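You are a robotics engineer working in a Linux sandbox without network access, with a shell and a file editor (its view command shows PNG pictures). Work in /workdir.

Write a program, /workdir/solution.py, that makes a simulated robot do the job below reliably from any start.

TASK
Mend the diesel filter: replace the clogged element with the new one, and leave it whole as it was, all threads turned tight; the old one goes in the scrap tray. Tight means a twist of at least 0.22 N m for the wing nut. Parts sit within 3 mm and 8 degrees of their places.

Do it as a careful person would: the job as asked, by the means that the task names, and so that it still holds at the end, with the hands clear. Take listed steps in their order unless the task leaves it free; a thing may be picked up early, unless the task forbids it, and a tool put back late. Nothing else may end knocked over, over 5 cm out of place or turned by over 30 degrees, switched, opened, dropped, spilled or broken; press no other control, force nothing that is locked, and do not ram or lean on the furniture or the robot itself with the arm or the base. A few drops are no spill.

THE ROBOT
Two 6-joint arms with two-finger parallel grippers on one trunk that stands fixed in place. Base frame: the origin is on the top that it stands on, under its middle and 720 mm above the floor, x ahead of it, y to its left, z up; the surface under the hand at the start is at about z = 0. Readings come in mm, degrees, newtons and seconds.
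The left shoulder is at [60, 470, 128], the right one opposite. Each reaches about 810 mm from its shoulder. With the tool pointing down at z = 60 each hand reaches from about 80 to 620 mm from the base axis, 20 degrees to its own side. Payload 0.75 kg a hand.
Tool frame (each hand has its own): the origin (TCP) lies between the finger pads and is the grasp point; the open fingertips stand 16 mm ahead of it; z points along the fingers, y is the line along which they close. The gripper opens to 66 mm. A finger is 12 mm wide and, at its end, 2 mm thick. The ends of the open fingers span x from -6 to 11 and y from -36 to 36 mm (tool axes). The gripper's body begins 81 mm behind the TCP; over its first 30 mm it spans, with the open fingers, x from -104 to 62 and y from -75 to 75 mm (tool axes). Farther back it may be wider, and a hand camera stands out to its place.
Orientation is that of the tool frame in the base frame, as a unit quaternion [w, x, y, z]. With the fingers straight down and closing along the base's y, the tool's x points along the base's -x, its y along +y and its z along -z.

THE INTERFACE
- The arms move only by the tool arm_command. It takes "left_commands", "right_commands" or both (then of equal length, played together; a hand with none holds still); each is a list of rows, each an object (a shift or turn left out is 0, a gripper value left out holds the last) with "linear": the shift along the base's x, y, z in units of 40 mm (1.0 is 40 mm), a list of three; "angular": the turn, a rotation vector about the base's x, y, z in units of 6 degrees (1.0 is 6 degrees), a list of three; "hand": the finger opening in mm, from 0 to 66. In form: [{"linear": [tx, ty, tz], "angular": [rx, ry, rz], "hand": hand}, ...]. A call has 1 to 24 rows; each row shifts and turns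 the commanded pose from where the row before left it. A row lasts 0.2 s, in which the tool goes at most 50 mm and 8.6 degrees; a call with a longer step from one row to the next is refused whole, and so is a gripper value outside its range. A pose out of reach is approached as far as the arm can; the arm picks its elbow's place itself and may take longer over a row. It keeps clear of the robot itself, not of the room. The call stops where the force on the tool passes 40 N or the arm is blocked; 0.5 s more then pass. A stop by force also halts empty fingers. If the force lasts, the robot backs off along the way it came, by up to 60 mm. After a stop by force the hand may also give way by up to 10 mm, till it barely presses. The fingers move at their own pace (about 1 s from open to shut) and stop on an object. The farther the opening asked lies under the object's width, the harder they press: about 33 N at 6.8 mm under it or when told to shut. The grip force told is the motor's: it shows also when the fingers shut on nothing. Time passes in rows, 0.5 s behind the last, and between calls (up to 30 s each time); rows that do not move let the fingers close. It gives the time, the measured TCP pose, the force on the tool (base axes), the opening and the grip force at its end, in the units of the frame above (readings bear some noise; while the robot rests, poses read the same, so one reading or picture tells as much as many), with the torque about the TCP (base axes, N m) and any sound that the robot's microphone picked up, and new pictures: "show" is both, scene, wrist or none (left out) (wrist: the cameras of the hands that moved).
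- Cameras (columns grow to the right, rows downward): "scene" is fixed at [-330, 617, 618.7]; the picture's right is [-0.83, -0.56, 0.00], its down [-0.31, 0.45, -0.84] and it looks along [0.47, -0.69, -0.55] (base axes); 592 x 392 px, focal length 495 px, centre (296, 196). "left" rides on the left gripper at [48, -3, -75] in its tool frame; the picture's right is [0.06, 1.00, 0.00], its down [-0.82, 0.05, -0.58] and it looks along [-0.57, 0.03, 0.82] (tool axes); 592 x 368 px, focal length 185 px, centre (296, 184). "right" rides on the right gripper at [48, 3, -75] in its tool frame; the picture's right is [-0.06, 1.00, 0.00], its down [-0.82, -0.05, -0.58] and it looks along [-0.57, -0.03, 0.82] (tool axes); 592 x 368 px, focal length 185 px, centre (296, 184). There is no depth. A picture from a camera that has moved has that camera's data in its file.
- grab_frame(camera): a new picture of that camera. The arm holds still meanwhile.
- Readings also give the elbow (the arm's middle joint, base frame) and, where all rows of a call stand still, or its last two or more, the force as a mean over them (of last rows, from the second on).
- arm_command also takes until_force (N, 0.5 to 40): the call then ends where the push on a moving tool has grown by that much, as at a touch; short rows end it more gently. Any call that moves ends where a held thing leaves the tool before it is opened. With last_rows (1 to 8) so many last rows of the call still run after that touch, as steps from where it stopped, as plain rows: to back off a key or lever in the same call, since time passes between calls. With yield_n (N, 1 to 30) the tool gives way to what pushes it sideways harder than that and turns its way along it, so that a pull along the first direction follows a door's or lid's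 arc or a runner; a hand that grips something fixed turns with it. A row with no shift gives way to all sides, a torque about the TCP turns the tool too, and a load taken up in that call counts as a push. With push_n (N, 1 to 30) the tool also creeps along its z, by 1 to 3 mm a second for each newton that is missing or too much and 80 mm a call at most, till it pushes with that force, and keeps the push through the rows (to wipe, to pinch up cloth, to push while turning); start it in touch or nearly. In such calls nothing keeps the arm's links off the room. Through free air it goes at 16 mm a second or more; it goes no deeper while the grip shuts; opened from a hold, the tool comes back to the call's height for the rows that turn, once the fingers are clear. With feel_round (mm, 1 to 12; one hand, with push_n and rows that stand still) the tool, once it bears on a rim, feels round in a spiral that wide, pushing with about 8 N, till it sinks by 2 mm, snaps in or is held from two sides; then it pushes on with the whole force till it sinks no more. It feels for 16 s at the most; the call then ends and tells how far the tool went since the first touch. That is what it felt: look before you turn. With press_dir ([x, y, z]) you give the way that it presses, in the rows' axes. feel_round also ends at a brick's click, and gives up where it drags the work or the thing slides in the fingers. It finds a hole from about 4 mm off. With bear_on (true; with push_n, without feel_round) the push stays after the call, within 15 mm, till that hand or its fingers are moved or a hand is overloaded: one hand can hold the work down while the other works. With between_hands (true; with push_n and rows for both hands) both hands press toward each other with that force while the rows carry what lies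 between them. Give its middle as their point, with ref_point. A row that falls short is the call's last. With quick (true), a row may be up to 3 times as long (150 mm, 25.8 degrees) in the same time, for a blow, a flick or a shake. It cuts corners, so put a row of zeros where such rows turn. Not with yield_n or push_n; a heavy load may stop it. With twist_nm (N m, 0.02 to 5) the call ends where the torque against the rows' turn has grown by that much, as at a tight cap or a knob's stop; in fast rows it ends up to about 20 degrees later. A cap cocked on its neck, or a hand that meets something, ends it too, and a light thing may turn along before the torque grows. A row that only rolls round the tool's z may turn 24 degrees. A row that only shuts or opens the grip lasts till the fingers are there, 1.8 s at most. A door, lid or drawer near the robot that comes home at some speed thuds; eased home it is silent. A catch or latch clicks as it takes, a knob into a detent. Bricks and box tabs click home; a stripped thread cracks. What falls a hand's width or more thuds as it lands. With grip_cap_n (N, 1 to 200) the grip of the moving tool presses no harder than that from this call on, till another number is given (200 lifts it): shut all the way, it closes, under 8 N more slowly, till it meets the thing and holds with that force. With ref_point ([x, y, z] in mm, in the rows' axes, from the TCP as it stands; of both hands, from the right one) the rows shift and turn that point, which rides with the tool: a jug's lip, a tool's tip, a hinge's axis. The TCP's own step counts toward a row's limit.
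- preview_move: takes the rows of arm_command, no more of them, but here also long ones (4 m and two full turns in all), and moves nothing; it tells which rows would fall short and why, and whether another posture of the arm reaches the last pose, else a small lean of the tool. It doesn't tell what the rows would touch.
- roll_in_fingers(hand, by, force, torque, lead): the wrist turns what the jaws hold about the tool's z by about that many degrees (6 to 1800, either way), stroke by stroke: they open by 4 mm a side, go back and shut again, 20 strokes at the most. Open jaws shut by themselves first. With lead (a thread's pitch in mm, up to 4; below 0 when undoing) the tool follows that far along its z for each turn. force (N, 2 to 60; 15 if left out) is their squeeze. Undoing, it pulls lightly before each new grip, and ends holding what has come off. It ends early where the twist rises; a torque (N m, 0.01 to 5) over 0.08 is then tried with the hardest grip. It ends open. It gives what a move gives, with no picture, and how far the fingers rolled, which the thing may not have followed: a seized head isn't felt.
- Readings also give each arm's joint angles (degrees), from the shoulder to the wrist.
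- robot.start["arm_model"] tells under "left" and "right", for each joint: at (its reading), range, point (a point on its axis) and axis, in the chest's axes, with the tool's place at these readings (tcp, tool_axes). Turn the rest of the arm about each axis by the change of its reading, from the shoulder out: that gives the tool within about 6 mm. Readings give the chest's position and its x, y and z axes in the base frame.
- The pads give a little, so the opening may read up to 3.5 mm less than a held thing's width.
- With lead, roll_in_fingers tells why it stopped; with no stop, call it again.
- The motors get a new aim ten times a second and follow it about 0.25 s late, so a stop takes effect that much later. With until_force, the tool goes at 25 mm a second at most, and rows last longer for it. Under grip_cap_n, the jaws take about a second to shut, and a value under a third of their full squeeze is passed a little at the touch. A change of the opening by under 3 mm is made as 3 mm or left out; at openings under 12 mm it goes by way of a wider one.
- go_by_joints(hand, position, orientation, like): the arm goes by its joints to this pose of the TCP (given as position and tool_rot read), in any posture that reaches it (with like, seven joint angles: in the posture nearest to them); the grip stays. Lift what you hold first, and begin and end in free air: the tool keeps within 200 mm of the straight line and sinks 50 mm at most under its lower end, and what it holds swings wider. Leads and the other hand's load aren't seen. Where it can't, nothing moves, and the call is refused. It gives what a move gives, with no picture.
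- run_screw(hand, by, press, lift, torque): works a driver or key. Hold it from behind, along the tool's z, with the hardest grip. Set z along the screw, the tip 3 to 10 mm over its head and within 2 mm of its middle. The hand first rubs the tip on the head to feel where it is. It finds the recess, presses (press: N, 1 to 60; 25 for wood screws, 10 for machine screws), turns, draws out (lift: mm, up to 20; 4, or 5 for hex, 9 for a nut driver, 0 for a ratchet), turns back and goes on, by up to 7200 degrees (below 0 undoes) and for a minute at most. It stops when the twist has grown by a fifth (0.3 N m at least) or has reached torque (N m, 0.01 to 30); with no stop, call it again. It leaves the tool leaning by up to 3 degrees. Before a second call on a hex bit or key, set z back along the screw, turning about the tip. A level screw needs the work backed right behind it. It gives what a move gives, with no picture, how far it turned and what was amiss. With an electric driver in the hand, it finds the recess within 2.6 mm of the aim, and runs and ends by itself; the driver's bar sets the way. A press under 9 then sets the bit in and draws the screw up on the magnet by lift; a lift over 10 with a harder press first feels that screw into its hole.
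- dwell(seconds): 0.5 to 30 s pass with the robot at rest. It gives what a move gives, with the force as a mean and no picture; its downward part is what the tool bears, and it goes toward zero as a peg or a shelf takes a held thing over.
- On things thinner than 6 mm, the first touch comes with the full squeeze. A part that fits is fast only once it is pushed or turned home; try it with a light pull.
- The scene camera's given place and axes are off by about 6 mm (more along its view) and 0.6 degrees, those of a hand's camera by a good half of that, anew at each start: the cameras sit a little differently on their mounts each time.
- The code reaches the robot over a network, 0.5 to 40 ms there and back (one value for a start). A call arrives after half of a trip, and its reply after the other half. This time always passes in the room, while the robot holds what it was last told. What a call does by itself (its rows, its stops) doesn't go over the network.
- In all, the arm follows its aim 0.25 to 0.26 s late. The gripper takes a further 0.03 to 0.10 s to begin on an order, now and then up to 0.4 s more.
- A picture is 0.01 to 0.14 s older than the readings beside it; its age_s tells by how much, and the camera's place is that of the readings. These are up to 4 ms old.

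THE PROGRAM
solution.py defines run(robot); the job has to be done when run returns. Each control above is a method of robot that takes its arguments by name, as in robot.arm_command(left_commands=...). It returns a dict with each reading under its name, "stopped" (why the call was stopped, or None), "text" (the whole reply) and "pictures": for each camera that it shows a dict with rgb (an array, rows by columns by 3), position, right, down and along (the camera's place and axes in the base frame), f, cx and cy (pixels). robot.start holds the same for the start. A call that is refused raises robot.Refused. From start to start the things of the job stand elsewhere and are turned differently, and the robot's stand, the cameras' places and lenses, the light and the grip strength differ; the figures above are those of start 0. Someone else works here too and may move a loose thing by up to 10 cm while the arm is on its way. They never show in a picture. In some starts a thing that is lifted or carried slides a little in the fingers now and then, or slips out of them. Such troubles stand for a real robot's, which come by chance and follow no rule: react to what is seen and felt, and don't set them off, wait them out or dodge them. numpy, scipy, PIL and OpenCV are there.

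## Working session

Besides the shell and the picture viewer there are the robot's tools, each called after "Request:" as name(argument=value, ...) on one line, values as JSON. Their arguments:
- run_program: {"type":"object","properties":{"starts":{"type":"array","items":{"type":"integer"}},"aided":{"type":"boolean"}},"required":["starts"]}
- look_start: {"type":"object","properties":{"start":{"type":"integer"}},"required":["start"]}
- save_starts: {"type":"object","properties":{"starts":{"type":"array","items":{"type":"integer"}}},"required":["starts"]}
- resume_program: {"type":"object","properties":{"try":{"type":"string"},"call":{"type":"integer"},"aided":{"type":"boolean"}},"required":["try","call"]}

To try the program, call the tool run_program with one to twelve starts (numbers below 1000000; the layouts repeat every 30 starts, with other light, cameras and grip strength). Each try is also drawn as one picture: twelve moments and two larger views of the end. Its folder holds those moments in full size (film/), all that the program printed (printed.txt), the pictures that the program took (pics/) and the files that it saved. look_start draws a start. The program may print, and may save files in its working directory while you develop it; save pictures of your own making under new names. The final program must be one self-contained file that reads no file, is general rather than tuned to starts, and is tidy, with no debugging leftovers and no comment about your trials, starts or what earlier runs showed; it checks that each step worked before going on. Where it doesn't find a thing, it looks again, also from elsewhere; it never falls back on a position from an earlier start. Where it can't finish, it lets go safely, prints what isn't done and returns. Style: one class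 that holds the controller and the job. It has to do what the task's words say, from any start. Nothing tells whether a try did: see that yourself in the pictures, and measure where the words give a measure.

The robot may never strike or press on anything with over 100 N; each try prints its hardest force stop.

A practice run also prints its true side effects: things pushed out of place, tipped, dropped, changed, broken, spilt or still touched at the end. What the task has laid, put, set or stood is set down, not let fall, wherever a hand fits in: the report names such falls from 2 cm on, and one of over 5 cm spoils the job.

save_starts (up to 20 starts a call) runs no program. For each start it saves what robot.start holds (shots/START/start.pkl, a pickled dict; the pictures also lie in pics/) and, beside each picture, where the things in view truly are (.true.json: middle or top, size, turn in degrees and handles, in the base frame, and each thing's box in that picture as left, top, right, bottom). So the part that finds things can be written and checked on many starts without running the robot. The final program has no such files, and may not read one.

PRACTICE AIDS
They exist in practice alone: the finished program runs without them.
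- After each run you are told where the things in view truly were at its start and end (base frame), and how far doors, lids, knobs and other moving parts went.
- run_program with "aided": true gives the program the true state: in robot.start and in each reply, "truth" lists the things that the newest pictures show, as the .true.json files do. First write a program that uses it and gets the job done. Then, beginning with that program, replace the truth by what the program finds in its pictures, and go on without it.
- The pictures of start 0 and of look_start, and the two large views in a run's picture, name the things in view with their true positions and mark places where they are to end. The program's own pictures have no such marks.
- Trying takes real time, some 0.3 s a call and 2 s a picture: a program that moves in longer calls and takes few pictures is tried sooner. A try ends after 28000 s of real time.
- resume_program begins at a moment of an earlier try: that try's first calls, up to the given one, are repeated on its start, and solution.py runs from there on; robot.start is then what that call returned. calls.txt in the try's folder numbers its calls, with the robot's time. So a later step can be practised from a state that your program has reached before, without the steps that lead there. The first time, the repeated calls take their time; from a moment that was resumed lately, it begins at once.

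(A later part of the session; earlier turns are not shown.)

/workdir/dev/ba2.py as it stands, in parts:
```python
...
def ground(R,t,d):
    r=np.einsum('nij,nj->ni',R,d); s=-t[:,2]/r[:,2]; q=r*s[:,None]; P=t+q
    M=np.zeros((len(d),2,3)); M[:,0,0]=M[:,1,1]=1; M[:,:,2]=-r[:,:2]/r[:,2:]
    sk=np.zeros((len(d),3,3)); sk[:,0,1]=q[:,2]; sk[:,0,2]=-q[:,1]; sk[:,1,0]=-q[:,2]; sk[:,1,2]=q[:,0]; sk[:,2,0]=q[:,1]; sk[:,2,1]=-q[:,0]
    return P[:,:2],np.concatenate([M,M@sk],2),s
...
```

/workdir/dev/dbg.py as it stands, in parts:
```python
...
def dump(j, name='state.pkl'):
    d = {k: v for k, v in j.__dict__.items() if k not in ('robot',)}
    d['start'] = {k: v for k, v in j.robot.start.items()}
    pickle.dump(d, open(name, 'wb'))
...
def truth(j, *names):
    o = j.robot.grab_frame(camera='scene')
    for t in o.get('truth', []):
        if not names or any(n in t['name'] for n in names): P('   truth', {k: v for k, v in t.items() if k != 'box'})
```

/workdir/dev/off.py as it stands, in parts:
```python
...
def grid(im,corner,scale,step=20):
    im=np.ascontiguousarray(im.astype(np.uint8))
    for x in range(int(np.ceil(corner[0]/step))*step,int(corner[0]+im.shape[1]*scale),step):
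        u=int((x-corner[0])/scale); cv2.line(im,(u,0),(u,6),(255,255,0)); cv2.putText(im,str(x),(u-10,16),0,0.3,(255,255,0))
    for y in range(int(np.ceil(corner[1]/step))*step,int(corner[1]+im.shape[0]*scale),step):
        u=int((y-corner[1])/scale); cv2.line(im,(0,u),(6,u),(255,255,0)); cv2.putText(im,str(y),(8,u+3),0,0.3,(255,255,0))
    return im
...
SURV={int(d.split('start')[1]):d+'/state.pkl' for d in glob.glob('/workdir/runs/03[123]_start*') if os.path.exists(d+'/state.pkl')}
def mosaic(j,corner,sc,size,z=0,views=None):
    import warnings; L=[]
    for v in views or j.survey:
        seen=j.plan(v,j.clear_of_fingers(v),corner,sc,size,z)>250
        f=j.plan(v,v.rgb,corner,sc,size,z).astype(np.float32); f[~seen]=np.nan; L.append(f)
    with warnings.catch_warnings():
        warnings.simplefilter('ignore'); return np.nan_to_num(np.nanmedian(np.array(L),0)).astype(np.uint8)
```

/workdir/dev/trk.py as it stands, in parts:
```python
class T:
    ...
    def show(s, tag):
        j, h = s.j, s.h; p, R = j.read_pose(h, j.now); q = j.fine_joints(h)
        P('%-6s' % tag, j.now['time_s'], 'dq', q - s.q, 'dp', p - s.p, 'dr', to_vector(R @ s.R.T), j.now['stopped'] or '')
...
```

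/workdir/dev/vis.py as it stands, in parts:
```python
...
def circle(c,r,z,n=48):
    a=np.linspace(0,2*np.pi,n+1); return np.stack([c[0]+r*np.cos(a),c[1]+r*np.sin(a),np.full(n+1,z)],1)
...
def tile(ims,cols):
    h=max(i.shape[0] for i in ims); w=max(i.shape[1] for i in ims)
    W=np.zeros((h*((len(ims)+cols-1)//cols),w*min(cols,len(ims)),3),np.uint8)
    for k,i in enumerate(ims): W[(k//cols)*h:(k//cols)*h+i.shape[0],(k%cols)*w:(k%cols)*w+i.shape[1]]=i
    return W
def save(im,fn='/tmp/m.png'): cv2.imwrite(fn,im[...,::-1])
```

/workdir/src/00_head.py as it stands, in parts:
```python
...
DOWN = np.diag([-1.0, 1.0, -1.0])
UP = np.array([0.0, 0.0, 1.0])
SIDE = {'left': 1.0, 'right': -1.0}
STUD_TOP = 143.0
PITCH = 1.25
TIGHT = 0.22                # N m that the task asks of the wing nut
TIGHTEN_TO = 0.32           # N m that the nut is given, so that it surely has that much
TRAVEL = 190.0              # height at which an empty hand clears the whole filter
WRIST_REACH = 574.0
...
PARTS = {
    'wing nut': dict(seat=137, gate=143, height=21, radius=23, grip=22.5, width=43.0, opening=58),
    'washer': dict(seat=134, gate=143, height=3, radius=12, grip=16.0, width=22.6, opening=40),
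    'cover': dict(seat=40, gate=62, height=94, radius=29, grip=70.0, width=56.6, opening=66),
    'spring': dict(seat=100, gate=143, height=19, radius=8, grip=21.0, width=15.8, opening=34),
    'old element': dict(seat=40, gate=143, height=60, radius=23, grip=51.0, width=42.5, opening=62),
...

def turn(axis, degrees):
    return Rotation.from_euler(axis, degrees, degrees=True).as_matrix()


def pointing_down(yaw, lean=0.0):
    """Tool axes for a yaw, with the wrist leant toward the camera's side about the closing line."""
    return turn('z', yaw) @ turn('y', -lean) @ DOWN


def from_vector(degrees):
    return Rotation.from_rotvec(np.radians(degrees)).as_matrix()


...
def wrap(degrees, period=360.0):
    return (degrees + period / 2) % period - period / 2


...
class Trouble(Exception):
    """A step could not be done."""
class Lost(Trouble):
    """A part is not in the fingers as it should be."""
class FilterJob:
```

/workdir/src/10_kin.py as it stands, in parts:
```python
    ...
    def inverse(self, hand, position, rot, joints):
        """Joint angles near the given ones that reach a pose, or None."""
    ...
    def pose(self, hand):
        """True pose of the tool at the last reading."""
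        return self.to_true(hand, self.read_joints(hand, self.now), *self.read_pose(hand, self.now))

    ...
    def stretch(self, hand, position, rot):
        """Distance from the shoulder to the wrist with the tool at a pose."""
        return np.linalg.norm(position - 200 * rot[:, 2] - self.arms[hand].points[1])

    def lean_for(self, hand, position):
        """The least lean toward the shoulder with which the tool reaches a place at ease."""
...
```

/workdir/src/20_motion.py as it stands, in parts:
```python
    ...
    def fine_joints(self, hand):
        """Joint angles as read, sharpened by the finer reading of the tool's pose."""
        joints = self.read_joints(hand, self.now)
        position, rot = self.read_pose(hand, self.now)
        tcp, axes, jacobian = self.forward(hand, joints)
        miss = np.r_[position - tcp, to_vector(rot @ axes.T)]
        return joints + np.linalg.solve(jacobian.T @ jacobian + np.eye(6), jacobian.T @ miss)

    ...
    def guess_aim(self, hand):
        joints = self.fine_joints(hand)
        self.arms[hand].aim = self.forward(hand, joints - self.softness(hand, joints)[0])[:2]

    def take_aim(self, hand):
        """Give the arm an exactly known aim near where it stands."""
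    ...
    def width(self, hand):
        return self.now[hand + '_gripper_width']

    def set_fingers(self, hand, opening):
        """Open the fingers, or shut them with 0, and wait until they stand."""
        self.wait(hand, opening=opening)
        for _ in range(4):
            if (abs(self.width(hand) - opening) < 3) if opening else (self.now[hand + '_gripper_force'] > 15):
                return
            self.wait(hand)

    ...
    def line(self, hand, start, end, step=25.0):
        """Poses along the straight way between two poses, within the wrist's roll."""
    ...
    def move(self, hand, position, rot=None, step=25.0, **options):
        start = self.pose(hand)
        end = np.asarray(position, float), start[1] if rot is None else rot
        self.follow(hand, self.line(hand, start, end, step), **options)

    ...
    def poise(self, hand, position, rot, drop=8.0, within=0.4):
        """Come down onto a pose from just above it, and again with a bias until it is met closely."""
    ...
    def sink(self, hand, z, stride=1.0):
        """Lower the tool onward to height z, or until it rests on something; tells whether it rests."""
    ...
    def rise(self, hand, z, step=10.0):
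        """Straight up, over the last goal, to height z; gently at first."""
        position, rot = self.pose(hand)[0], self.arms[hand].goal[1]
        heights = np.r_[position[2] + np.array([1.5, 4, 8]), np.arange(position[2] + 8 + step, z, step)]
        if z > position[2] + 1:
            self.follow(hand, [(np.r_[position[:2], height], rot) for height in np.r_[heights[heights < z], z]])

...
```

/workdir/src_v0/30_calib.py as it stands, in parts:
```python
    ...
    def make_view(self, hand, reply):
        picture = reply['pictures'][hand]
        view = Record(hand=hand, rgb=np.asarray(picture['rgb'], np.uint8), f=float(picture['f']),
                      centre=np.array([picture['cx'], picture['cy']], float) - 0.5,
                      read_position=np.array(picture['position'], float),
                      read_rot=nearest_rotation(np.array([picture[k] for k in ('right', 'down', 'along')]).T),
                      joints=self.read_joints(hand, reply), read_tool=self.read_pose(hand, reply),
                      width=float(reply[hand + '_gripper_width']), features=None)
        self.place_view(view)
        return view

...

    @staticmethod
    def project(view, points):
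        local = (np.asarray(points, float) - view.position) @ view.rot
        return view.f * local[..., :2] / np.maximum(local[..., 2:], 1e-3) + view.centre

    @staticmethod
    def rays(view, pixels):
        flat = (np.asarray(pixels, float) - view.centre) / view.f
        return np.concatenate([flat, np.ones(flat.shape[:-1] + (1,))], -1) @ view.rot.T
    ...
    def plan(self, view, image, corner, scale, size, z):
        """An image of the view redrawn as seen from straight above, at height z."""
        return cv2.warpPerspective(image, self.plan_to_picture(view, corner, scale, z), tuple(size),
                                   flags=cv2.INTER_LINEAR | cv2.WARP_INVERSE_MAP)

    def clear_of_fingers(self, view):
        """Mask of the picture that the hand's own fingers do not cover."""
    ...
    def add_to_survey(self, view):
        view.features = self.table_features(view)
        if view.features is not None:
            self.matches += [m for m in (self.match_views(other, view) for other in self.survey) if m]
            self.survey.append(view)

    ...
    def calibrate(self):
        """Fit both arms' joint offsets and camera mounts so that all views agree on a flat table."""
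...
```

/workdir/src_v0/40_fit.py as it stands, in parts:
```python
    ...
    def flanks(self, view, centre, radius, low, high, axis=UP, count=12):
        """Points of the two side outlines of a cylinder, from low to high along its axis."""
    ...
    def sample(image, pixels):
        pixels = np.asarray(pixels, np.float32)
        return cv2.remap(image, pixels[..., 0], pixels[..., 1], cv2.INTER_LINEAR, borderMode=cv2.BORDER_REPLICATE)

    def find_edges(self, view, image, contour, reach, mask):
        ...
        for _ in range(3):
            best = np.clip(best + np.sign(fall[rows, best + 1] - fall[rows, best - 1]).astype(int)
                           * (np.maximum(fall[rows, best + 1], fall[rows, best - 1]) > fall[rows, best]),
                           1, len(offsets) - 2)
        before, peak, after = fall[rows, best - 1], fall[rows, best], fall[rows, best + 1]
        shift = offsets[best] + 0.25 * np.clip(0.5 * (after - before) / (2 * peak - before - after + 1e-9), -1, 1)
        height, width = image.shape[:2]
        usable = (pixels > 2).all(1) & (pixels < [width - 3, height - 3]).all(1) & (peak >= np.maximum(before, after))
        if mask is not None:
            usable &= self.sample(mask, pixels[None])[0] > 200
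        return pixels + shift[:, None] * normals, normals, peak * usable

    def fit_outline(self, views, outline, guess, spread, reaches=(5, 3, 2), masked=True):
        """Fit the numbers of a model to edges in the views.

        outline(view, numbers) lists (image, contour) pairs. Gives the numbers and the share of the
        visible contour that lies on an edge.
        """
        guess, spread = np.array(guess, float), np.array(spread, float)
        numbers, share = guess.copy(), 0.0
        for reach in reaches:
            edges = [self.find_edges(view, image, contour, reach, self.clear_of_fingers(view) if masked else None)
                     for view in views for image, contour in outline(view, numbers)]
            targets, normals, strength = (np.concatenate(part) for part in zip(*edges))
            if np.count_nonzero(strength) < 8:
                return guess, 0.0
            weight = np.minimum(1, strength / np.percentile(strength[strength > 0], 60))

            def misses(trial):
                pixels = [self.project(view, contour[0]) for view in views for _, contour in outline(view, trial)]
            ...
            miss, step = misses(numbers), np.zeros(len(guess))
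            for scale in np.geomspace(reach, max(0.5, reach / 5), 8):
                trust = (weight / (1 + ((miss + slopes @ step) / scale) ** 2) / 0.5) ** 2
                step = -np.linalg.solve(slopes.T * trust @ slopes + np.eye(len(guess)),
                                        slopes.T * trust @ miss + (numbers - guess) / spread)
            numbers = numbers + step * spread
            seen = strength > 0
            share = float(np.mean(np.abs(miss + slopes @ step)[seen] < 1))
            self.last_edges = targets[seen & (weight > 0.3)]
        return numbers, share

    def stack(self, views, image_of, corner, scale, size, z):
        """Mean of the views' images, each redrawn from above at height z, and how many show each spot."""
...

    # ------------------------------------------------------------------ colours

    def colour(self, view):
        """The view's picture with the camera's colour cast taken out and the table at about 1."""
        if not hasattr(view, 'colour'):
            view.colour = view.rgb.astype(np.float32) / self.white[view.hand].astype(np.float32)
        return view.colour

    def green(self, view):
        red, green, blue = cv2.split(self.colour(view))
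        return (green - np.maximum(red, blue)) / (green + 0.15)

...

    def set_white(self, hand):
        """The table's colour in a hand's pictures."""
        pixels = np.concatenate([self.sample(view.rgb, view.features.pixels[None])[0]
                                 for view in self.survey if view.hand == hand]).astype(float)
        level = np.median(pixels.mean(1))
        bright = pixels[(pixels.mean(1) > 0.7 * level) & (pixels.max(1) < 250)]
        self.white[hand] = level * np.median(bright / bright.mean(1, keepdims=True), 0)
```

```bash
cd /workdir && python3 - <<'EOF'
s=open('src/40_fit.py').read()
s=s.replace("            self.last_edges = targets[seen & (weight > 0.3)]\n","")
s=s.replace("reaches=(5, 3, 2), masked=True):","reaches=(4, 3, 2)):")
s=s.replace("self.clear_of_fingers(view) if masked else None)","self.clear_of_fingers(view))")
s=s.replace("""        if mask is not None:
            usable &= self.sample(mask, pixels[None])[0] > 200
""","""        usable &= self.sample(mask, pixels[None])[0] > 200
""")
s=s.replace('''    @staticmethod
    def across(axis):
        """Two unit vectors square to an axis and to each other."""
        first = np.cross(axis, [0, 1, 0] if abs(axis[1]) < 0.9 else [1, 0, 0])
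        first /= np.linalg.norm(first)
        return first, np.cross(axis, first)

''','')
a=s.index("    def green(self, view):"); b=s.index("    def set_white(")
s=s[:a]+'''    def tint(self, view, name):
        """How much of a tint each pixel has; it is linear in the colours, so its edges lie true."""
        if name not in view.tints:
            view.tints[name] = self.colour(view) @ np.float32(TINTS[name])
        return view.tints[name]

    def purity(self, view, name):
        """From 0 to 1, how surely each pixel has a tint, whatever its brightness."""
        return np.clip(self.tint(view, name) / (self.tint(view, 'light') + 0.12) * 3.5 - 0.25, 0, 1)

'''+s[b:]
s=s.replace('''        if not hasattr(view, 'colour'):
            view.colour = view.rgb.astype(np.float32) / self.white[view.hand].astype(np.float32)
        return view.colour
''','''        if 'colour' not in view.tints:
            view.tints['colour'] = view.rgb.astype(np.float32) / self.white[view.hand].astype(np.float32)
        return view.tints['colour']
''')
s=s.replace('''    # ------------------------------------------------------------------ colours
''','''    def edge_field(self, views, corner, scale, size, z):
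        """The direction of the edges that the views agree on at height z, as doubled angles in a plan."""
        total, count = 0, 0
        for view in views:
            seen = cv2.erode(self.plan(view, self.clear_of_fingers(view), corner, scale, size, z), np.ones((3, 3))) > 250
            flat = cv2.GaussianBlur(self.plan(view, np.sqrt(self.colour(view)), corner, scale, size, z), (0, 0), 0.7)
            slope = cv2.Sobel(flat, -1, 1, 0) + 1j * cv2.Sobel(flat, -1, 0, 1)
            total = total + seen * (slope ** 2).sum(2) / ((np.abs(slope) ** 2).sum(2) + 0.07 * scale ** 2)
            count = count + seen
        return total / (np.maximum(count, 1) + 0.5 * (len(views) > 3))

    @staticmethod
    def match_shape(field, points, normals):
        """For each spot of an edge field, how well the edges around it follow a shape (in cells, radians)."""
        half = int(np.abs(points).max()) + 2
        kernel = np.zeros((2 * half + 1, 2 * half + 1), np.complex64)
        columns, rows = np.round(points).astype(int).T + half
        np.add.at(kernel, (rows, columns), np.exp(2j * normals) / len(points))
        return sum(cv2.filter2D(take(field).astype(np.float32), -1, take(kernel).copy()) for take in (np.real, np.imag))

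    def match_circle(self, field, radius):
        angles = np.linspace(0, 2 * np.pi, 180, endpoint=False)
        return self.match_shape(field, radius * np.column_stack([np.cos(angles), np.sin(angles)]), angles)

    @staticmethod
    def disc_mean(image, radius):
        half = int(np.ceil(radius))
        disc = np.float32(np.hypot(*np.mgrid[-half:half + 1, -half:half + 1]) <= radius)
        return cv2.filter2D(np.float32(image), -1, disc / disc.sum())

    @staticmethod
    def peak(score, corner, scale):
        return corner + scale * np.array(np.unravel_index(score.argmax(), score.shape)[::-1]), float(score.max())

    # ------------------------------------------------------------------ colours
''')
open('src/40_fit.py','w').write(s)
s=open('src/30_calib.py').read()
s=s.replace("features=None)","features=None, tints={})")
open('src/30_calib.py','w').write(s)
h=open('src/00_head.py').read()
h=h.replace('''

def turn(''','''TINTS = {'light': (1 / 3, 1 / 3, 1 / 3), 'green': (-0.6, 1, -0.4), 'copper': (1, -1, 0), 'brass': (0.3, 0.7, -1)}


def turn(''',1)
open('src/00_head.py','w').write(h)
EOF
cat > src/50_find.py <<'EOF'
    # ------------------------------------------------------------------ finding the things

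    def outline(self, part, view, foot, axis=UP):
        """The edges that a part shows with its foot at a point, each with the image that has them."""
        def ring(z, radius, span, count=16):
            return self.ring(view, foot + z * axis, radius, axis, span, count)

        colour = self.colour(view)
        if part.name == 'washer':
            copper = self.tint(view, 'copper')
            return [(copper, ring(3, 11.9, (80, 180))), (copper, ring(0, 11.9, (0, 80))),
                    (-copper, ring(3, 4.8, (0, 80), 8))]
        if part.name == 'wing nut':
            return [(colour, ring(10, 7.9, (115, 180), 10)), (colour, ring(0, 7.9, (0, 60), 10)),
                    (colour, ring(10, 7.9, (0, 60), 6)), (colour, ring(10, 4.7, (0, 180), 16))]
        if part.name == 'cover':
            green = self.tint(view, 'green')
            return [(green, ring(80, 28.9, (80, 180), 24)), (green, ring(0, 28.9, (0, 60), 24)),
                    (green, self.flanks(view, foot, 28.9, 8, 76, axis)), (colour, ring(84, 25, (0, 70)))]
        if part.name == 'spring':
            return [(colour, ring(18.5, 8.1, (90, 180))), (colour, ring(0.5, 8.1, (0, 70), 10)),
                    (colour, self.flanks(view, foot, 8.2, 2, 17, axis, 8))]
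        return [(colour, ring(60, 22.4, (70, 180), 24)), (colour, ring(60, 5.3, (0, 180))),
                (colour, ring(0, 22.4, (0, 50)))]

    def likeness(self, part, views, corner, scale, size, ground):
        """Plan of how much each spot looks like the part standing upright on a level."""
        circles, tint, (top, radius) = {
            'washer': ([(3, 11.9, 0.4), (3, 4.8, 0.25)], 'copper', (3, 11)),
            'wing nut': ([(10, 7.9, 0.3), (10, 4.7, 0.35)], 'brass', (10, 8)),
            'cover': ([(84, 25, 0.2), (94, 9, 0.1)], 'green', (84, 25)),
            'spring': ([(19, 8.0, 0.5), (19, 6.2, 0.5)], None, (0, 0)),
        }.get(part.name, ([(60, 22.3, 0.7), (60, 5.3, 0.3)], None, (0, 0)))
        fields = {z: self.edge_field(views, corner, scale, size, ground + z) for z in {z for z, _, _ in circles}}
        score = sum(share * self.match_circle(fields[z], r / scale) for z, r, share in circles)
        if tint:
            tinted = self.stack(views, lambda view: self.purity(view, tint), corner, scale, size, ground + top)[0]
            score += (1 - sum(share for _, _, share in circles)) * self.disc_mean(tinted, radius / scale)
        return score

    def spot_part(self, part, views, around, reach):
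        """The likeliest place of an upright part near a point, and its likeness."""
        scale = 0.7 if part.radius < 20 or part.name == 'wing nut' else 1.4
        half = int((reach + part.radius + 5) / scale)
        corner, size = around[:2] - scale * half, (2 * half + 1, 2 * half + 1)
        score = self.likeness(part, views, corner, scale, size, around[2])
        score[scale * np.hypot(*np.mgrid[-half:half + 1, -half:half + 1]) > reach] = 0
        spot, likeness = self.peak(score, corner, scale)
        return np.r_[spot, around[2]], likeness

    def fit_part(self, part, views, foot):
        """The foot of an upright part, from a guess within a millimetre or two."""
        xy, share = self.fit_outline(views, lambda view, xy: self.outline(part, view, np.r_[xy, foot[2]]), foot[:2], [2, 2],
                                     (3, 2, 2))
        return np.r_[xy, foot[2]], share

    def fit_held(self, view, part):
        """Foot and axis, in the tool's frame, of the part in the fingers, and the share of its edges seen."""
        def held(numbers):
            swing = turn('y', numbers[3])
            return numbers[:3] + swing @ part.held_foot, swing @ part.held_axis

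        def outline(_, numbers):
            foot, axis = held(numbers)
            return self.outline(part, view, view.tcp + view.tool_rot @ foot, view.tool_rot @ axis)

        numbers, share = self.fit_outline([view], outline, np.zeros(4), [1.5, 0.3, 0.7, 1.5], (5, 3, 2))
        return (*held(numbers), share)

    def fit_stud(self, views, guess):
        """The stud's place, from the inner edge of the cup's rim, and the share of that edge seen."""
        def rim(view, xy):
            return [(-self.tint(view, 'light'), self.ring(view, np.r_[xy, 46], 30.1, span=(0, 85), count=40))]

        return self.fit_outline(views, rim, guess, [3, 3], (3, 2, 2))

    def spot_filter(self, views):
        """The whole filter's axis, from its green cover; None if it does not show."""
        cover, corner, scale, size = self.parts['cover'], np.array([40, -220]), 2.0, (180, 220)
        green = self.stack(views, lambda view: self.purity(view, 'green'), corner, scale, size, 120)[0]
        spot, likeness = self.peak(self.disc_mean(green, 13), corner, scale)
        if likeness < 0.5:
            return None
        return self.fit_outline(views, lambda view, xy: self.outline(cover, view, np.r_[xy, cover.seat])[::2], spot,
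                                [10, 10], (8, 5, 3, 2))[0]

    def spot_tray(self, views, corner, size):
        """Middle and yaw of the scrap tray's rim, and its likeness."""
        scale = 2.5
        field = self.edge_field(views, corner, scale, [int(side / scale) for side in size], 35)
        along, one = np.linspace(-0.85, 0.85, 60), np.ones(60)
        points = np.concatenate([np.column_stack(side) for side in ((along, one), (along, -one), (one, along), (-one, along))])
        normals = np.repeat([np.pi / 2, np.pi / 2, 0, 0], 60)
        found = []
        for yaw in range(0, 180, 3):
            rim = points * [74, 59] @ turn('z', yaw)[:2, :2].T / scale
            found.append((*self.peak(self.match_shape(field, rim, normals + np.radians(yaw)), corner, scale), yaw))
        middle, likeness, yaw = max(found, key=lambda entry: entry[1])
        return Record(middle=middle, yaw=yaw), likeness

    def wing_direction(self, views, foot):
        """Heading of the wings of the nut that stands upright with its foot at a point, and how clearly."""
        headings = np.radians(np.arange(180.0))
        along = np.stack([np.cos(headings), np.sin(headings), 0 * headings], 1)
        spots = np.array([(side * r, z) for side in (-1, 1) for r, z in ((13, 13), (16, 16), (19, 18), (20, 20))])
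        points = foot + along[:, None] * spots[:, :1] + UP * spots[:, 1:]
        score = np.mean([self.sample(self.purity(view, 'brass'), self.project(view, points)).mean(1) for view in views], 0)
        swing = np.sum(np.maximum(0, score - 0.7 * score.max() - 0.3 * score.min()) * np.exp(2j * headings))
        return np.degrees(np.angle(swing)) / 2, score.max() - score.min()

EOF
cat > src/55_plan.py <<'EOF'
    # ------------------------------------------------------------------ room for the hands and the parts

    def agreement(self, corner, scale, size, z):
        """Plan of how well views from different places agree that the surface lies at height z."""
        patterns, scores = [], []
        for view in self.survey:
            seen = cv2.erode(self.plan(view, self.clear_of_fingers(view), corner, scale, size, z), np.ones((7, 7))) > 250
            flat = np.log(self.plan(view, cv2.GaussianBlur(self.tint(view, 'light'), (0, 0), 0.7), corner, scale, size, z) + 0.08)
            pattern = cv2.GaussianBlur(flat, (0, 0), 0.8) - cv2.GaussianBlur(flat, (0, 0), 2.5)
            pattern /= np.sqrt(cv2.GaussianBlur(pattern ** 2, (0, 0), 2.5) + 2e-5)
            energy = cv2.GaussianBlur(pattern ** 2, (0, 0), 5)
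            scores += [cv2.GaussianBlur(pattern * seen * other, (0, 0), 5) / np.sqrt(energy * other_energy + 1e-4)
                       for position, other, other_energy in patterns if np.linalg.norm(position - view.position) > 60]
            patterns.append((view.position, pattern * seen, energy))
        return np.sort(scores, 0)[-2:].mean(0)

    def map_ground(self):
        """Map how far each spot is from anything but bare table, and how tall unknown things may be."""
        corner, scale, size = np.array([-160.0, -420.0]), 2.0, (300, 420)
        table, raised = (self.agreement(corner, scale, size, z) for z in (0, 9))
        spots = corner + scale * np.dstack(np.meshgrid(np.arange(size[0]), np.arange(size[1])))
        in_tray = (np.abs((spots - self.tray.middle) @ turn('z', self.tray.yaw)[:2, :2]) < [80, 65]).all(2)
        wood = self.stack(self.survey, lambda view: self.purity(view, 'brass'), corner, scale, size, 9)[0]
        board = self.disc_mean(self.disc_mean(wood > 0.5, 10) > 0.8, 12) > 0.01
        bare = (self.disc_mean((table > 0.55) & (table > raised), 7) > 0.5) & ~in_tray & ~board
        low = bare | in_tray | board | (raised > 0.6)
        for middle, radius, _ in self.obstacles():
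            low |= np.linalg.norm(spots - middle, axis=2) < radius + 25
        self.ground = Record(corner=corner, scale=scale, spots=spots,
                             room=scale * cv2.distanceTransform(np.pad(np.uint8(bare), 1), cv2.DIST_L2, 5)[1:-1, 1:-1],
                             tall=np.minimum(280, 2 * scale * cv2.distanceTransform(np.uint8(~low), cv2.DIST_L2, 5)))

    def obstacles(self, but=None):
        """Upright cylinders, as middle, radius and top, round the mast, the arms' feet and the things."""
        things = [(np.zeros(2), 24, 2000), (np.zeros(2), 50, 90), (self.stud, 32, 160), (self.stud, 80, 40)]
        things += [(arm.points[1, :2], radius, top) for arm in self.arms.values() for radius, top in ((105, 70), (65, 200))]
        return things + [(part.foot[:2], part.radius, part.foot[2] + part.height) for part in self.parts.values()
                         if part.foot is not None and not part.mounted and part is not but]

    @staticmethod
    def hull(opening):
        """Points round the fingers, the camera and the body of a gripper, in its tool frame."""
        fingers = [(x * (8 + 0.2 * back), y * (opening / 2 + 3 + 0.4 * back), 16 - back)
                   for back in (0, 25, 50, 75) for x in (-1, 1) for y in (-1, 1)]
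        camera = [(x, y, -62) for x in (25, 70) for y in (-25, 0, 25)]
        body = [(x, y, -81) for x in (-104, -62, -20, 20, 62) for y in (-75, -38, 0, 38, 75) if abs(x) < 30 or abs(y) < 50]
        return np.array(fingers + camera + body + [(-150, y, -110) for y in (-35, 0, 35)])

    def clearance(self, position, rot, part):
        """Least room, up to 40 mm, that a hand at a pose has from everything but the part it is after."""
        points = position + self.hull(part.opening) @ rot.T
        tall = self.sample(self.ground.tall, (points[None, :, :2] - self.ground.corner) / self.ground.scale)[0]
        room = min(40.0, np.min(np.where(tall > 15, (points[:, 2] - tall) / 2, 40)))
        for middle, radius, top in self.obstacles(part):
            beside = np.linalg.norm(points[:, :2] - middle, axis=1) - radius
            room = min(room, np.maximum(beside, 2 * (points[:, 2] - top)).min())
        return room

    def best_yaw(self, hand, part, foot, lean, only=None):
        """The yaw, of all or of those given, at which a hand best takes a part at a place, and its cost."""
        position, heading = foot + part.grip * UP, self.heading(hand, foot)
        offsets = np.arange(-150, 151, 15) if only is None else wrap(np.array(only) - heading)
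        over_stud = np.r_[self.stud, TRAVEL], pointing_down(self.heading(hand, self.stud), lean)

        def cost(offset):
            rot = pointing_down(heading + offset, lean)
            over = np.r_[foot[:2], self.carry_height(part)]
            way = [(position, rot)] + self.line(hand, over_stud, (over, rot), 1000)[::-4]
            strain = max(0, self.stretch(hand, over, rot) - WRIST_REACH) + max(0, abs(offset) - 160)
            return 4 * (40 - min(self.clearance(*pose, part) for pose in way)) + 0.15 * abs(offset) + 20 * strain

        costs = [cost(offset) for offset in offsets]
        return heading + offsets[np.argmin(costs)], min(costs)

    def parking_spot(self, hand, part, lean):
        """A spot of bare table, with room all round, where a hand can stand a part: cost, foot and yaw."""
        spots, room = self.ground.spots[::6, ::6].reshape(-1, 2), self.ground.room[::6, ::6].ravel()
        for middle, radius, top in self.obstacles(part):
            wide = 45 if max(top, part.height) > 50 and top < 100 else 15
            room = np.minimum(room, np.linalg.norm(spots - middle, axis=1) - radius - wide)
        if part.height > 50:
            room = np.minimum(room, np.linalg.norm(spots - self.tray.middle, axis=1) - 75)
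        reach = np.linalg.norm(spots - self.arms[hand].points[1, :2], axis=1)
        costs = (0.4 * np.linalg.norm(spots - self.stud, axis=1) + 3 * np.maximum(0, 55 - room) + 12 * np.maximum(0, 36 - room)
                 + 3 * np.maximum(0, 230 - reach) + np.maximum(0, reach - 400))
        costs[(room < 22) | (reach < 180) | (reach > 490)] = np.inf
        found = []
        while len(found) < 8 and np.isfinite(costs.min()):
            foot = np.r_[spots[costs.argmin()], 0]
            yaw, cost = self.best_yaw(hand, part, foot, lean)
            found.append((costs.min() + cost, foot, yaw))
            costs[np.linalg.norm(spots - foot[:2], axis=1) < 20] = np.inf
        return min(found, key=lambda entry: entry[0], default=(np.inf, None, None))

    @staticmethod
    def carry_height(part):
        """Height of the TCP at which a held part clears the stud."""
        return max(TRAVEL, STUD_TOP + 12 + part.grip)

EOF
cat > src/60_job.py <<'EOF'
    # ------------------------------------------------------------------ handling

    def stand_by(self, hand):
        if self.arms[hand].goal is not None:
            self.rise(hand, TRAVEL + 15)
        self.move(hand, [235, SIDE[hand] * 335, 295], DOWN, step=35)

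    def use(self, hand):
        """Make room for a hand to work."""
        if self.active not in (None, hand):
            self.stand_by(self.active)
        self.active = hand

    def travel(self, hand, place, rot, opening=None):
        """Up to where the hand and its load clear everything, and across to a place."""
        self.use(hand)
        load = self.arms[hand].load
        z = TRAVEL if load is None else self.carry_height(load)
        self.rise(hand, z)
        self.move(hand, np.r_[place[:2], z], rot, opening=opening)

    def stud_rot(self, hand, part):
        """The tool's axes for handling a part at the filter."""
        lean = self.lean_for(hand, np.r_[self.stud, self.carry_height(part)])
        return pointing_down(self.heading(hand, self.stud), lean), lean

    def find_stud(self, hand):
        """Measure the stud's place afresh from where the hand is; gives the view."""
        view = self.look(hand)
        stud, share = self.fit_stud([view], self.stud)
        if share < 0.6:
            raise Trouble('the filter head is not where it was')
        self.stud = stud
        return view

    def grasp(self, hand, part, rot):
        """Come down round a part and shut the fingers on it."""
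        z = part.foot[2] + part.grip
        self.poise(hand, np.r_[part.foot[:2], max(z + 6, part.foot[2] + part.height + 22)], rot)
        if part.name == 'washer' and not part.mounted:
            self.sink(hand, z + 5, stride=10)
            if self.sink(hand, z - 5):
                self.move(hand, self.pose(hand)[0] + 0.6 * UP, rot)
        elif self.sink(hand, z, stride=15):
            raise Lost('the fingers met something beside the %s' % part.name)
        self.shut_on(hand, part)

    def shut_on(self, hand, part):
        self.set_fingers(hand, 0)
        if abs(self.width(hand) - part.width) > 3:
            raise Lost('the fingers did not shut on the %s' % part.name)
        position, rot = self.pose(hand)
        part.held_foot, part.held_axis = (part.foot - position) @ rot * [1, 0, 1], UP @ rot * [1, 0, 1]
        self.arms[hand].load = part

    def let_go(self, hand):
        """Stop pressing and open the fingers round the part that they hold."""
        arm = self.arms[hand]
        part, (position, rot) = arm.load, self.pose(hand)
        self.move(hand, position + 0.3 * UP, arm.goal[1])
        part.foot, arm.load = position + rot @ part.held_foot, None
        self.set_fingers(hand, part.opening)

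    def set_down(self, hand, place, rot):
        """Stand the held part on the surface at a place."""
        part = self.arms[hand].load
        self.travel(hand, place, rot)
        position = place - rot @ part.held_foot
        self.move(hand, position + 25 * UP, rot, step=20)
        self.move(hand, position + 6 * UP, rot, step=5)
        if not self.sink(hand, position[2] - 6):
            raise Trouble('the %s found nothing to stand on' % part.name)
        self.let_go(hand)
        part.foot[2], part.mounted, part.hand, part.yaw = place[2], False, hand, self.yaw(hand)

    def check_hold(self, hand, view):
        """Measure how the part sits in the fingers."""
        part = self.arms[hand].load
        foot, axis, share = self.fit_held(view, part)
        if share > 0.5:
            part.held_foot, part.held_axis = foot, axis

    def fetch(self, hand, part, lean):
        """Pick up a part that stands loose, looking for it on the way."""
        for _ in range(4):
            wings = [part.yaw, part.yaw + 180] if part.name == 'wing nut' else None
            rot = pointing_down(self.best_yaw(hand, part, part.foot, lean, wings)[0], lean)
            self.travel(hand, part.foot, rot, part.opening)
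            self.move(hand, part.foot + (part.height + 50) * UP, rot)
            views = [self.look(hand)]
            foot, likeness = self.spot_part(part, views, part.foot, 8)
            if likeness < 0.3:
                raise Trouble('the %s is not where it was' % part.name)
            part.foot = self.fit_part(part, views, foot)[0]
            if wings:
                part.yaw = self.wing_direction(views, part.foot)[0] - 90
                rot = pointing_down(self.yaw(hand) + wrap(part.yaw - self.yaw(hand), 180))
            self.grasp(hand, part, rot)
            return

    def thread_on(self, hand, rot):
        """Lower the held part over the stud until it rests; gives the height of its foot there."""
        part = self.arms[hand].load
        self.travel(hand, self.stud, rot)
        self.check_hold(hand, self.find_stud(hand))
        rot = from_vector(np.degrees(np.cross(rot @ part.held_axis, UP))) @ rot if part.height > 50 else rot
        hole = part.held_foot + (STUD_TOP - part.gate) * part.held_axis
        over = -(rot @ part.held_foot)[2]
        for offset in ((0, 0), (1.3, 0), (-1.3, 0), (0, 1.3), (0, -1.3)):
            xy = self.stud + offset - (rot @ hole)[:2]
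            if part.gate < STUD_TOP and offset == (0, 0):
                self.poise(hand, np.r_[xy, STUD_TOP + over], rot, within=1.0)
                self.sink(hand, part.gate + 14 + over, stride=20)
            self.poise(hand, np.r_[xy, part.gate + 3 + over], rot)
            if not self.sink(hand, part.gate - 5 + over):
                if not self.sink(hand, part.seat + 9 + over, stride=12):
                    self.sink(hand, part.seat - 5 + over)
            height = self.pose(hand)[0][2] - over
            if height < part.gate - 4 or part.name == 'wing nut':
                return height
            self.rise(hand, part.gate + 6 + over)
            self.check_hold(hand, self.look(hand))
        raise Trouble('the %s does not go over the stud' % part.name)

    # ------------------------------------------------------------------ the wing nut

    def nut_yaws(self, hand):
        """The half turn in which the gripper's long side stays away from the mast."""
        return -SIDE[hand] * 10 - 90, -SIDE[hand] * 10 + 90

    def grip_nut(self, hand, yaw):
        """Take the nut on the stud by the ends of its wings, near a yaw; gives the yaw."""
        nut = self.parts['wing nut']
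        self.arms[hand].load = None
        self.set_fingers(hand, nut.opening)
        if abs(yaw - self.yaw(hand)) > 5:
            self.roll(hand, yaw - self.yaw(hand))
        view = self.find_stud(hand)
        nut.foot[:2] = self.stud
        heading, clearness = self.wing_direction([view], nut.foot)
        error = wrap(heading - 90 - yaw, 180)
        if clearness > 0.3 and abs(error) > 6:
            yaw += error
            self.roll(hand, error)
        self.poise(hand, nut.foot + nut.grip * UP, pointing_down(yaw), drop=5, within=0.5)
        self.shut_on(hand, nut)
        return yaw

    def turn_nut(self, hand, angle):
        nut, climb = self.parts['wing nut'], angle / 360 * PITCH
        self.roll(hand, angle, climb)
        nut.foot[2] += climb
        self.arms[hand].goal = self.pose(hand)

    def nut_is_free(self, hand):
        """Pull lightly: a nut that is off its thread comes up."""
        position, rot = self.pose(hand)
        self.move(hand, position + 3 * UP, rot, step=1.5)
        if self.pose(hand)[0][2] > position[2] + 1.4:
            return True
        self.move(hand, position, rot, step=1.5)
        return False

    def twist(self, hand):
        """Torque against a clockwise turn, the wrist's own friction included."""
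        return self.now[hand + '_ft_torque'][2]

    def unscrew_nut(self, hand):
        nut, (low, high), views = self.parts['wing nut'], self.nut_yaws(hand), []
        for yaw in (low + 15, high - 15):
            self.travel(hand, self.stud, pointing_down(yaw), nut.opening)
            views.append(self.find_stud(hand))
        self.stud = self.fit_stud(views, self.stud)[0]
        nut.foot = np.r_[self.stud, nut.seat]
        yaw = low - 20 + (self.wing_direction(views, nut.foot)[0] - 90 - low + 20) % 180
        self.travel(hand, self.stud, pointing_down(yaw))
        for _ in range(16):
            self.turn_nut(hand, high - self.grip_nut(hand, yaw))
            yaw = self.yaw(hand) - 180
            if nut.foot[2] > nut.seat + 3 and self.nut_is_free(hand):
                return
        raise Trouble('the wing nut does not come off')

    def screw_on_nut(self, hand):
        nut, (low, high) = self.parts['wing nut'], self.nut_yaws(hand)
        self.fetch(hand, nut, 0)
        for _ in range(4):
            self.thread_on(hand, pointing_down(high))
            nut.foot = np.r_[self.stud, nut.gate - 0.5]
            self.roll(hand, -180)
            if not self.nut_is_free(hand):
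                break
        else:
            raise Trouble('the wing nut does not take the thread')
        nut.mounted = True
        friction, twist = [], 0.0
        for stroke in range(14):
            left = self.grip_nut(hand, self.yaw(hand) + 180) - low
            while left > 1:
                angle = 45 if stroke < 6 else np.clip((TIGHTEN_TO - twist) / 0.025, 2.5, 10)
                self.turn_nut(hand, -min(left, angle))
                left -= angle
                if stroke < 6:
                    friction.append(self.twist(hand))
                twist = max(twist - 0.03, self.twist(hand) - np.median(friction))
                if twist >= TIGHTEN_TO:
                    self.roll(hand, 2)
                    self.let_go(hand)
                    return twist
        raise Trouble('the wing nut does not get tight')

    # ------------------------------------------------------------------ the job

    def survey_table(self):
        """Look over the table with both hands and calibrate them by the pictures."""
        for hand in SIDE:
            self.guess_aim(hand)
            self.stand_by(hand)
            self.take_aim(hand)
        for hand, side in SIDE.items():
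            for x, y, z, yaw, pitch, roll in ((170, 160, 270, 0, 0, 0), (170, 70, 215, 65, 0, 0), (150, 50, 215, 0, 0, -14),
                                              (170, 70, 215, -65, 0, 0), (60, 210, 240, -120, 0, 0), (110, 280, 215, -170, 0, 0),
                                              (100, 240, 210, 0, 18, 0), (190, 260, 190, -20, 0, 8)):
                rot = turn('x', side * roll) @ turn('z', side * yaw) @ turn('y', pitch) @ DOWN
                self.move(hand, [x, side * y, z], rot, step=35)
                self.add_to_survey(self.look(hand))
            self.stand_by(hand)
            self.set_white(hand)
        return self.calibrate()

    def find_things(self):
        element, corner, size = self.parts['new element'], np.array([-80.0, -420.0]), (450, 840)
        self.stud = self.spot_filter(self.survey)
        self.tray, tray_likeness = self.spot_tray(self.survey, corner, size)
        spot, likeness = self.peak(self.likeness(element, self.survey, corner, 1.5, (300, 560), 9), corner, 1.5)
        if self.stud is None or tray_likeness < 0.4 or likeness < 0.4:
            raise Trouble('the filter, the new element or the scrap tray does not show')
        element.foot = np.r_[spot, 9]
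        self.map_ground()

    def nearer_hand(self, place):
        return min(SIDE, key=lambda hand: np.linalg.norm(place[:2] - self.arms[hand].points[1, :2]))

    def plan_parking(self, part):
        """The hand that takes a part off the filter, and the place and the tool's axes to stand it at."""
        plans = []
        for hand in SIDE:
            lean = self.stud_rot(hand, part)[1]
            if lean == 0 or part.name == 'cover' or hand == self.nearer_hand(self.stud):
                lean = lean if part.name == 'cover' else 0
                cost, foot, yaw = self.parking_spot(hand, part, lean)
                if foot is not None:
                    cost += 3 * lean + 15 * (hand != self.active) + 20 * (hand != self.nearer_hand(self.stud))
                    plans.append((cost, hand, lean, foot, pointing_down(yaw, lean)))
        if not plans:
            raise Trouble('there is no room for the %s' % part.name)
        return min(plans, key=lambda plan: plan[0])[1:]

    def take_off(self, hand, part, lean):
        """Lift a part off the stud."""
        rot = pointing_down(self.heading(hand, self.stud), lean)
        self.travel(hand, self.stud, rot, part.opening)
        self.find_stud(hand)
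        part.foot = np.r_[self.stud, part.seat]
        self.grasp(hand, part, rot)

    def strip(self, part):
        """Take a part off the filter and stand it on the table."""
        hand, part.lean, place, rot = self.plan_parking(part)
        if part.name == 'wing nut':
            self.unscrew_nut(hand)
        else:
            self.take_off(hand, part, part.lean)
        self.rise(hand, self.carry_height(part), step=8)
        self.check_hold(hand, self.look(hand))
        self.set_down(hand, place, rot)

    def scrap(self, part):
        hand = self.nearer_hand(self.tray.middle)
        lean = self.stud_rot(hand, part)[1]
        self.take_off(hand, part, lean)
        self.rise(hand, self.carry_height(part), step=8)
        self.check_hold(hand, self.look(hand))
        place = np.r_[self.tray.middle, 4]
        self.set_down(hand, place, pointing_down(self.best_yaw(hand, part, place, lean)[0], lean))

    def mount(self, part):
        hand = part.hand or self.nearer_hand(part.foot)
        lean = self.stud_rot(hand, part)[1] if part.height > 50 else 0
        self.fetch(hand, part, lean)
        height = self.thread_on(hand, pointing_down(self.heading(hand, self.stud), lean))
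        if abs(height - part.seat) > 3:
            raise Trouble('the %s does not go home' % part.name)
        self.let_go(hand)
        part.mounted = True

    def run(self):
        self.survey_table()
        self.find_things()
        for name in ('wing nut', 'washer', 'cover', 'spring'):
            self.strip(self.parts[name])
        self.scrap(self.parts['old element'])
        for name in ('new element', 'spring', 'cover', 'washer'):
            self.mount(self.parts[name])
        self.screw_on_nut(self.parts['wing nut'].hand)
        self.stand_by(self.active)


def run(robot):
    FilterJob(robot).run()
EOF
cat > dev/log.py <<'EOF'
import pickle, traceback
np.set_printoptions(precision=2, suppress=True, linewidth=200)
LOG = open('out.txt', 'w')
def P(*a): print(*a, file=LOG, flush=True)
def short(a):
    if isinstance(a, Record): return getattr(a, 'name', 'view' if hasattr(a, 'rgb') else str(a.__dict__))
    if isinstance(a, np.ndarray): return 'R' if a.shape == (3, 3) else str(a)
    if isinstance(a, (float, np.floating)): return '%.2f' % a
    if isinstance(a, (list, tuple)): return '(' + ', '.join(short(b) for b in a[:6]) + ')'
    return str(a)
class Counted:
    def __init__(s, r): s.r = r; s.start = r.start; s.Refused = r.Refused; s.n = 0; s.truth = None
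    def __getattr__(s, k):
        f = getattr(s.r, k)
        def g(**kw):
            s.n += 1; o = f(**kw)
            if o.get('truth'): s.truth = o['truth']
            extra = [l for l in o['text'].split('\n') if ': ' not in l[:45] or 'sound' in l or 'heard' in l]
            extra = [l for l in extra if l.strip() and 'joints allow' not in l and 'picture' not in l and '.png' not in l]
            if extra: P('      !! call', s.n, extra)
            return o
        return g
class Dev(FilterJob):
    depth = 0
    def look(s, hand):
        s.robot.truth = None
        v = FilterJob.look(s, hand); load = s.arms[hand].load
        v.truth = {t['name']: t for t in s.robot.truth or []}; v.call = s.robot.n; v.stack = list(s.names); v.stud = s.stud
        v.load = load and (load.name, load.held_foot.copy(), load.held_axis.copy()); v.feet = {p.name: (None if p.foot is None else p.foot.copy(), p.mounted) for p in s.parts.values()}
        s.views.append(v)
        if s.stud is not None:
            P(' ' * 2 * s.depth + 'view %d call %d tcp' % (len(s.views) - 1, s.robot.n), v.tcp, '|', '; '.join('%s %s y%d t%d' % (n.split()[-1] if 'element' not in n else n[:3], [int(a) for a in t['centre']], t['yaw'], t['tilt']) for n, t in v.truth.items() if any(k in n for k in ('filter head', 'element', 'cover', 'washer', 'wing', 'spring'))))
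        return v
    def twist(s, hand):
        t = FilterJob.twist(s, hand); q = s.fine_joints(hand); a = s.inverse(hand, *s.arms[hand].aim, q)
        P(' ' * 2 * s.depth + 'twist %.2f lag %.2f yaw %.1f w %.1f' % (t, (q - a)[5], s.yaw(hand), s.width(hand)), s.now[hand + '_ft_torque'][2]); return t
    def snapshot(s, name):
        d = {k: v for k, v in s.__dict__.items() if k not in ('robot', 'views', 'survey', 'matches', 'now')}
        s.snaps[name] = pickle.dumps({k: v for k, v in d.items() if k != 'snaps' and (k != 'ground')})
def logged(name):
    f = getattr(FilterJob, name)
    def g(s, *a, **kw):
        pad = ' ' * 2 * s.depth; big = name in BIG
        if big: P(pad + '> %s %s [call %d, %.0f s]' % (name, short(a), s.robot.n, s.now['time_s'])); s.depth += 1; s.names.append(name + short(a))
        if name in SNAP: s.snapshot(s.robot.n)
        n0 = s.robot.n
        try: r = f(s, *a, **kw)
        finally:
            if big: s.depth -= 1; s.names.pop()
        tail = ''
        if a and isinstance(a[0], str) and a[0] in SIDE and not big:
            h = a[0]; p = s.pose(h)[0]; tail = '| n%d at %s F %s w %.1f g %.0f' % (s.robot.n - n0, p, s.now[h + '_force'], s.width(h), s.now[h + '_gripper_force'])
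            if name == 'poise': tail += ' miss %s' % (p - a[1])
        if not big or r is not None: P(pad + '%s %s -> %s %s' % (name, short([b for b in a if not isinstance(b, list)]) if not big else '', short(r), tail))
        return r
    setattr(Dev, name, g)
BIG = 'survey_table find_things strip scrap mount unscrew_nut screw_on_nut fetch thread_on set_down take_off grasp grip_nut recover search right_up seek_filter seek_tray'.split()
SNAP = 'strip scrap mount screw_on_nut'.split()
for n in BIG + 'poise sink shut_on let_go fit_held fit_stud fit_part spot_part spot_tray spot_filter wing_direction nut_is_free plan_parking turn_nut'.split():
    if hasattr(FilterJob, n): logged(n)
def finish(j):
    for v in j.views + j.survey:
        v.tints = {}
        if v.features: v.features.descriptors = None
    d = {k: v for k, v in j.__dict__.items() if k != 'robot'}; d['start'] = j.robot.start
    pickle.dump(d, open('state.pkl', 'wb'))
def run(robot):
    j = Dev(Counted(robot)); j.views = []; j.names = []; j.snaps = {}
    try: j.run()
    except Exception: P(traceback.format_exc()); print(traceback.format_exc()[-300:])
    P('END', j.robot.n, j.now['time_s'])
    if j.white and 'truth' in robot.start:
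        for cam in ('scene',):
            for t in robot.grab_frame(camera=cam).get('truth', []): P('   ', t['name'], t['centre'], t['yaw'], t['tilt'])
    finish(j)
EOF
dev/mk.sh dev/log.py && cat >> dev/off.py <<'EOF'
_load=load
def load(path):
    j=_load(path)
    for v in list(j.survey)+list(getattr(j,'views',[]))+list(getattr(j,'vs',[])): v.tints={}
    if not hasattr(j,'parts'):
        j.parts={n:Record(name=n,foot=None,mounted=n!='new element',hand=None,yaw=0.0,**z) for n,z in PARTS.items()}; j.active=None
    return j
EOF
cat > /tmp/a.py <<'EOF'
exec(open('/workdir/dev/off.py').read())
ims=[]
for s in (0,4,6,8,13,17,19,23,25,29):
    j=load(SURV[s]); t=time.time(); j.find_things(); g=j.ground
    m=mosaic(j,g.corner,g.scale,g.room.shape[::-1]).astype(float)
    m[g.room>0]=m[g.room>0]*0.7+[0,0,70]; m[g.room>30]=m[g.room>30]*0.7+[0,70,0]; m[...,0]=np.minimum(255,m[...,0]+g.tall*0.5); m=np.ascontiguousarray(m.astype(np.uint8))
    out=[]
    for n in ('wing nut','washer','cover','spring'):
        p=j.parts[n]
        try: h,lean,foot,rot=j.plan_parking(p)
        except Trouble as e: print(e); continue
        p.foot=foot; p.mounted=False; j.active=h
        u=((foot[:2]-g.corner)/g.scale).astype(int); cv2.circle(m,u,int(p.radius/2),(255,255,0),2); cv2.line(m,u,(u-rot[:2,0]*30).astype(int),(255,255,255),1); cv2.putText(m,h[0]+n[:2],u+[5,-5],0,0.5,(255,255,255),1)
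        out.append('%s %s %d cl%d'%(n[:2],h[0],lean,j.clearance(foot+p.grip*UP,rot,p)))
    print(s,j.stud-j.c,out,'%.1f s'%(time.time()-t))
    im=grid(m,g.corner,g.scale,100); cv2.putText(im,str(s),(100,40),0,0.7,(255,0,255),2); ims.append(im)
save(tile(ims,5))
EOF
python3 /tmp/a.py
```

```text
0 [0.49 0.73] ['wi l 0 cl40', 'wa l 0 cl40', 'co l 0 cl40', 'sp l 0 cl30'] 3.8 s
4 [0.26 0.11] ['wi l 0 cl40', 'wa l 0 cl28', 'co l 0 cl40', 'sp l 0 cl31'] 3.7 s
6 [0.36 0.19] ['wi l 0 cl32', 'wa l 0 cl22', 'co r 0 cl29', 'sp r 0 cl27'] 4.3 s
8 [-0.08  0.55] ['wi l 0 cl40', 'wa l 0 cl40', 'co l 0 cl40', 'sp r 0 cl37'] 3.4 s
13 [0.85 0.51] ['wi r 0 cl33', 'wa l 0 cl29', 'co l 6 cl40', 'sp r 0 cl17'] 3.9 s
17 [-0.26  0.6 ] ['wi l 0 cl40', 'wa l 0 cl40', 'co l 0 cl40', 'sp r 0 cl40'] 4.7 s
19 [0.63 0.39] ['wi l 0 cl14', 'wa l 0 cl25', 'co r 6 cl36', 'sp l 0 cl14'] 4.6 s
23 [-0.44 -0.44] ['wi l 0 cl40', 'wa r 0 cl40', 'co l 0 cl40', 'sp l 0 cl40'] 5.1 s
25 [ 0.55 -0.34] ['wi r 0 cl17', 'wa r 0 cl19', 'co l 14 cl40', 'sp r 0 cl26'] 3.9 s
29 [0.41 0.17] ['wi l 0 cl22', 'wa l 0 cl19', 'co r 6 cl25', 'sp r 0 cl21'] 3.4 s
```

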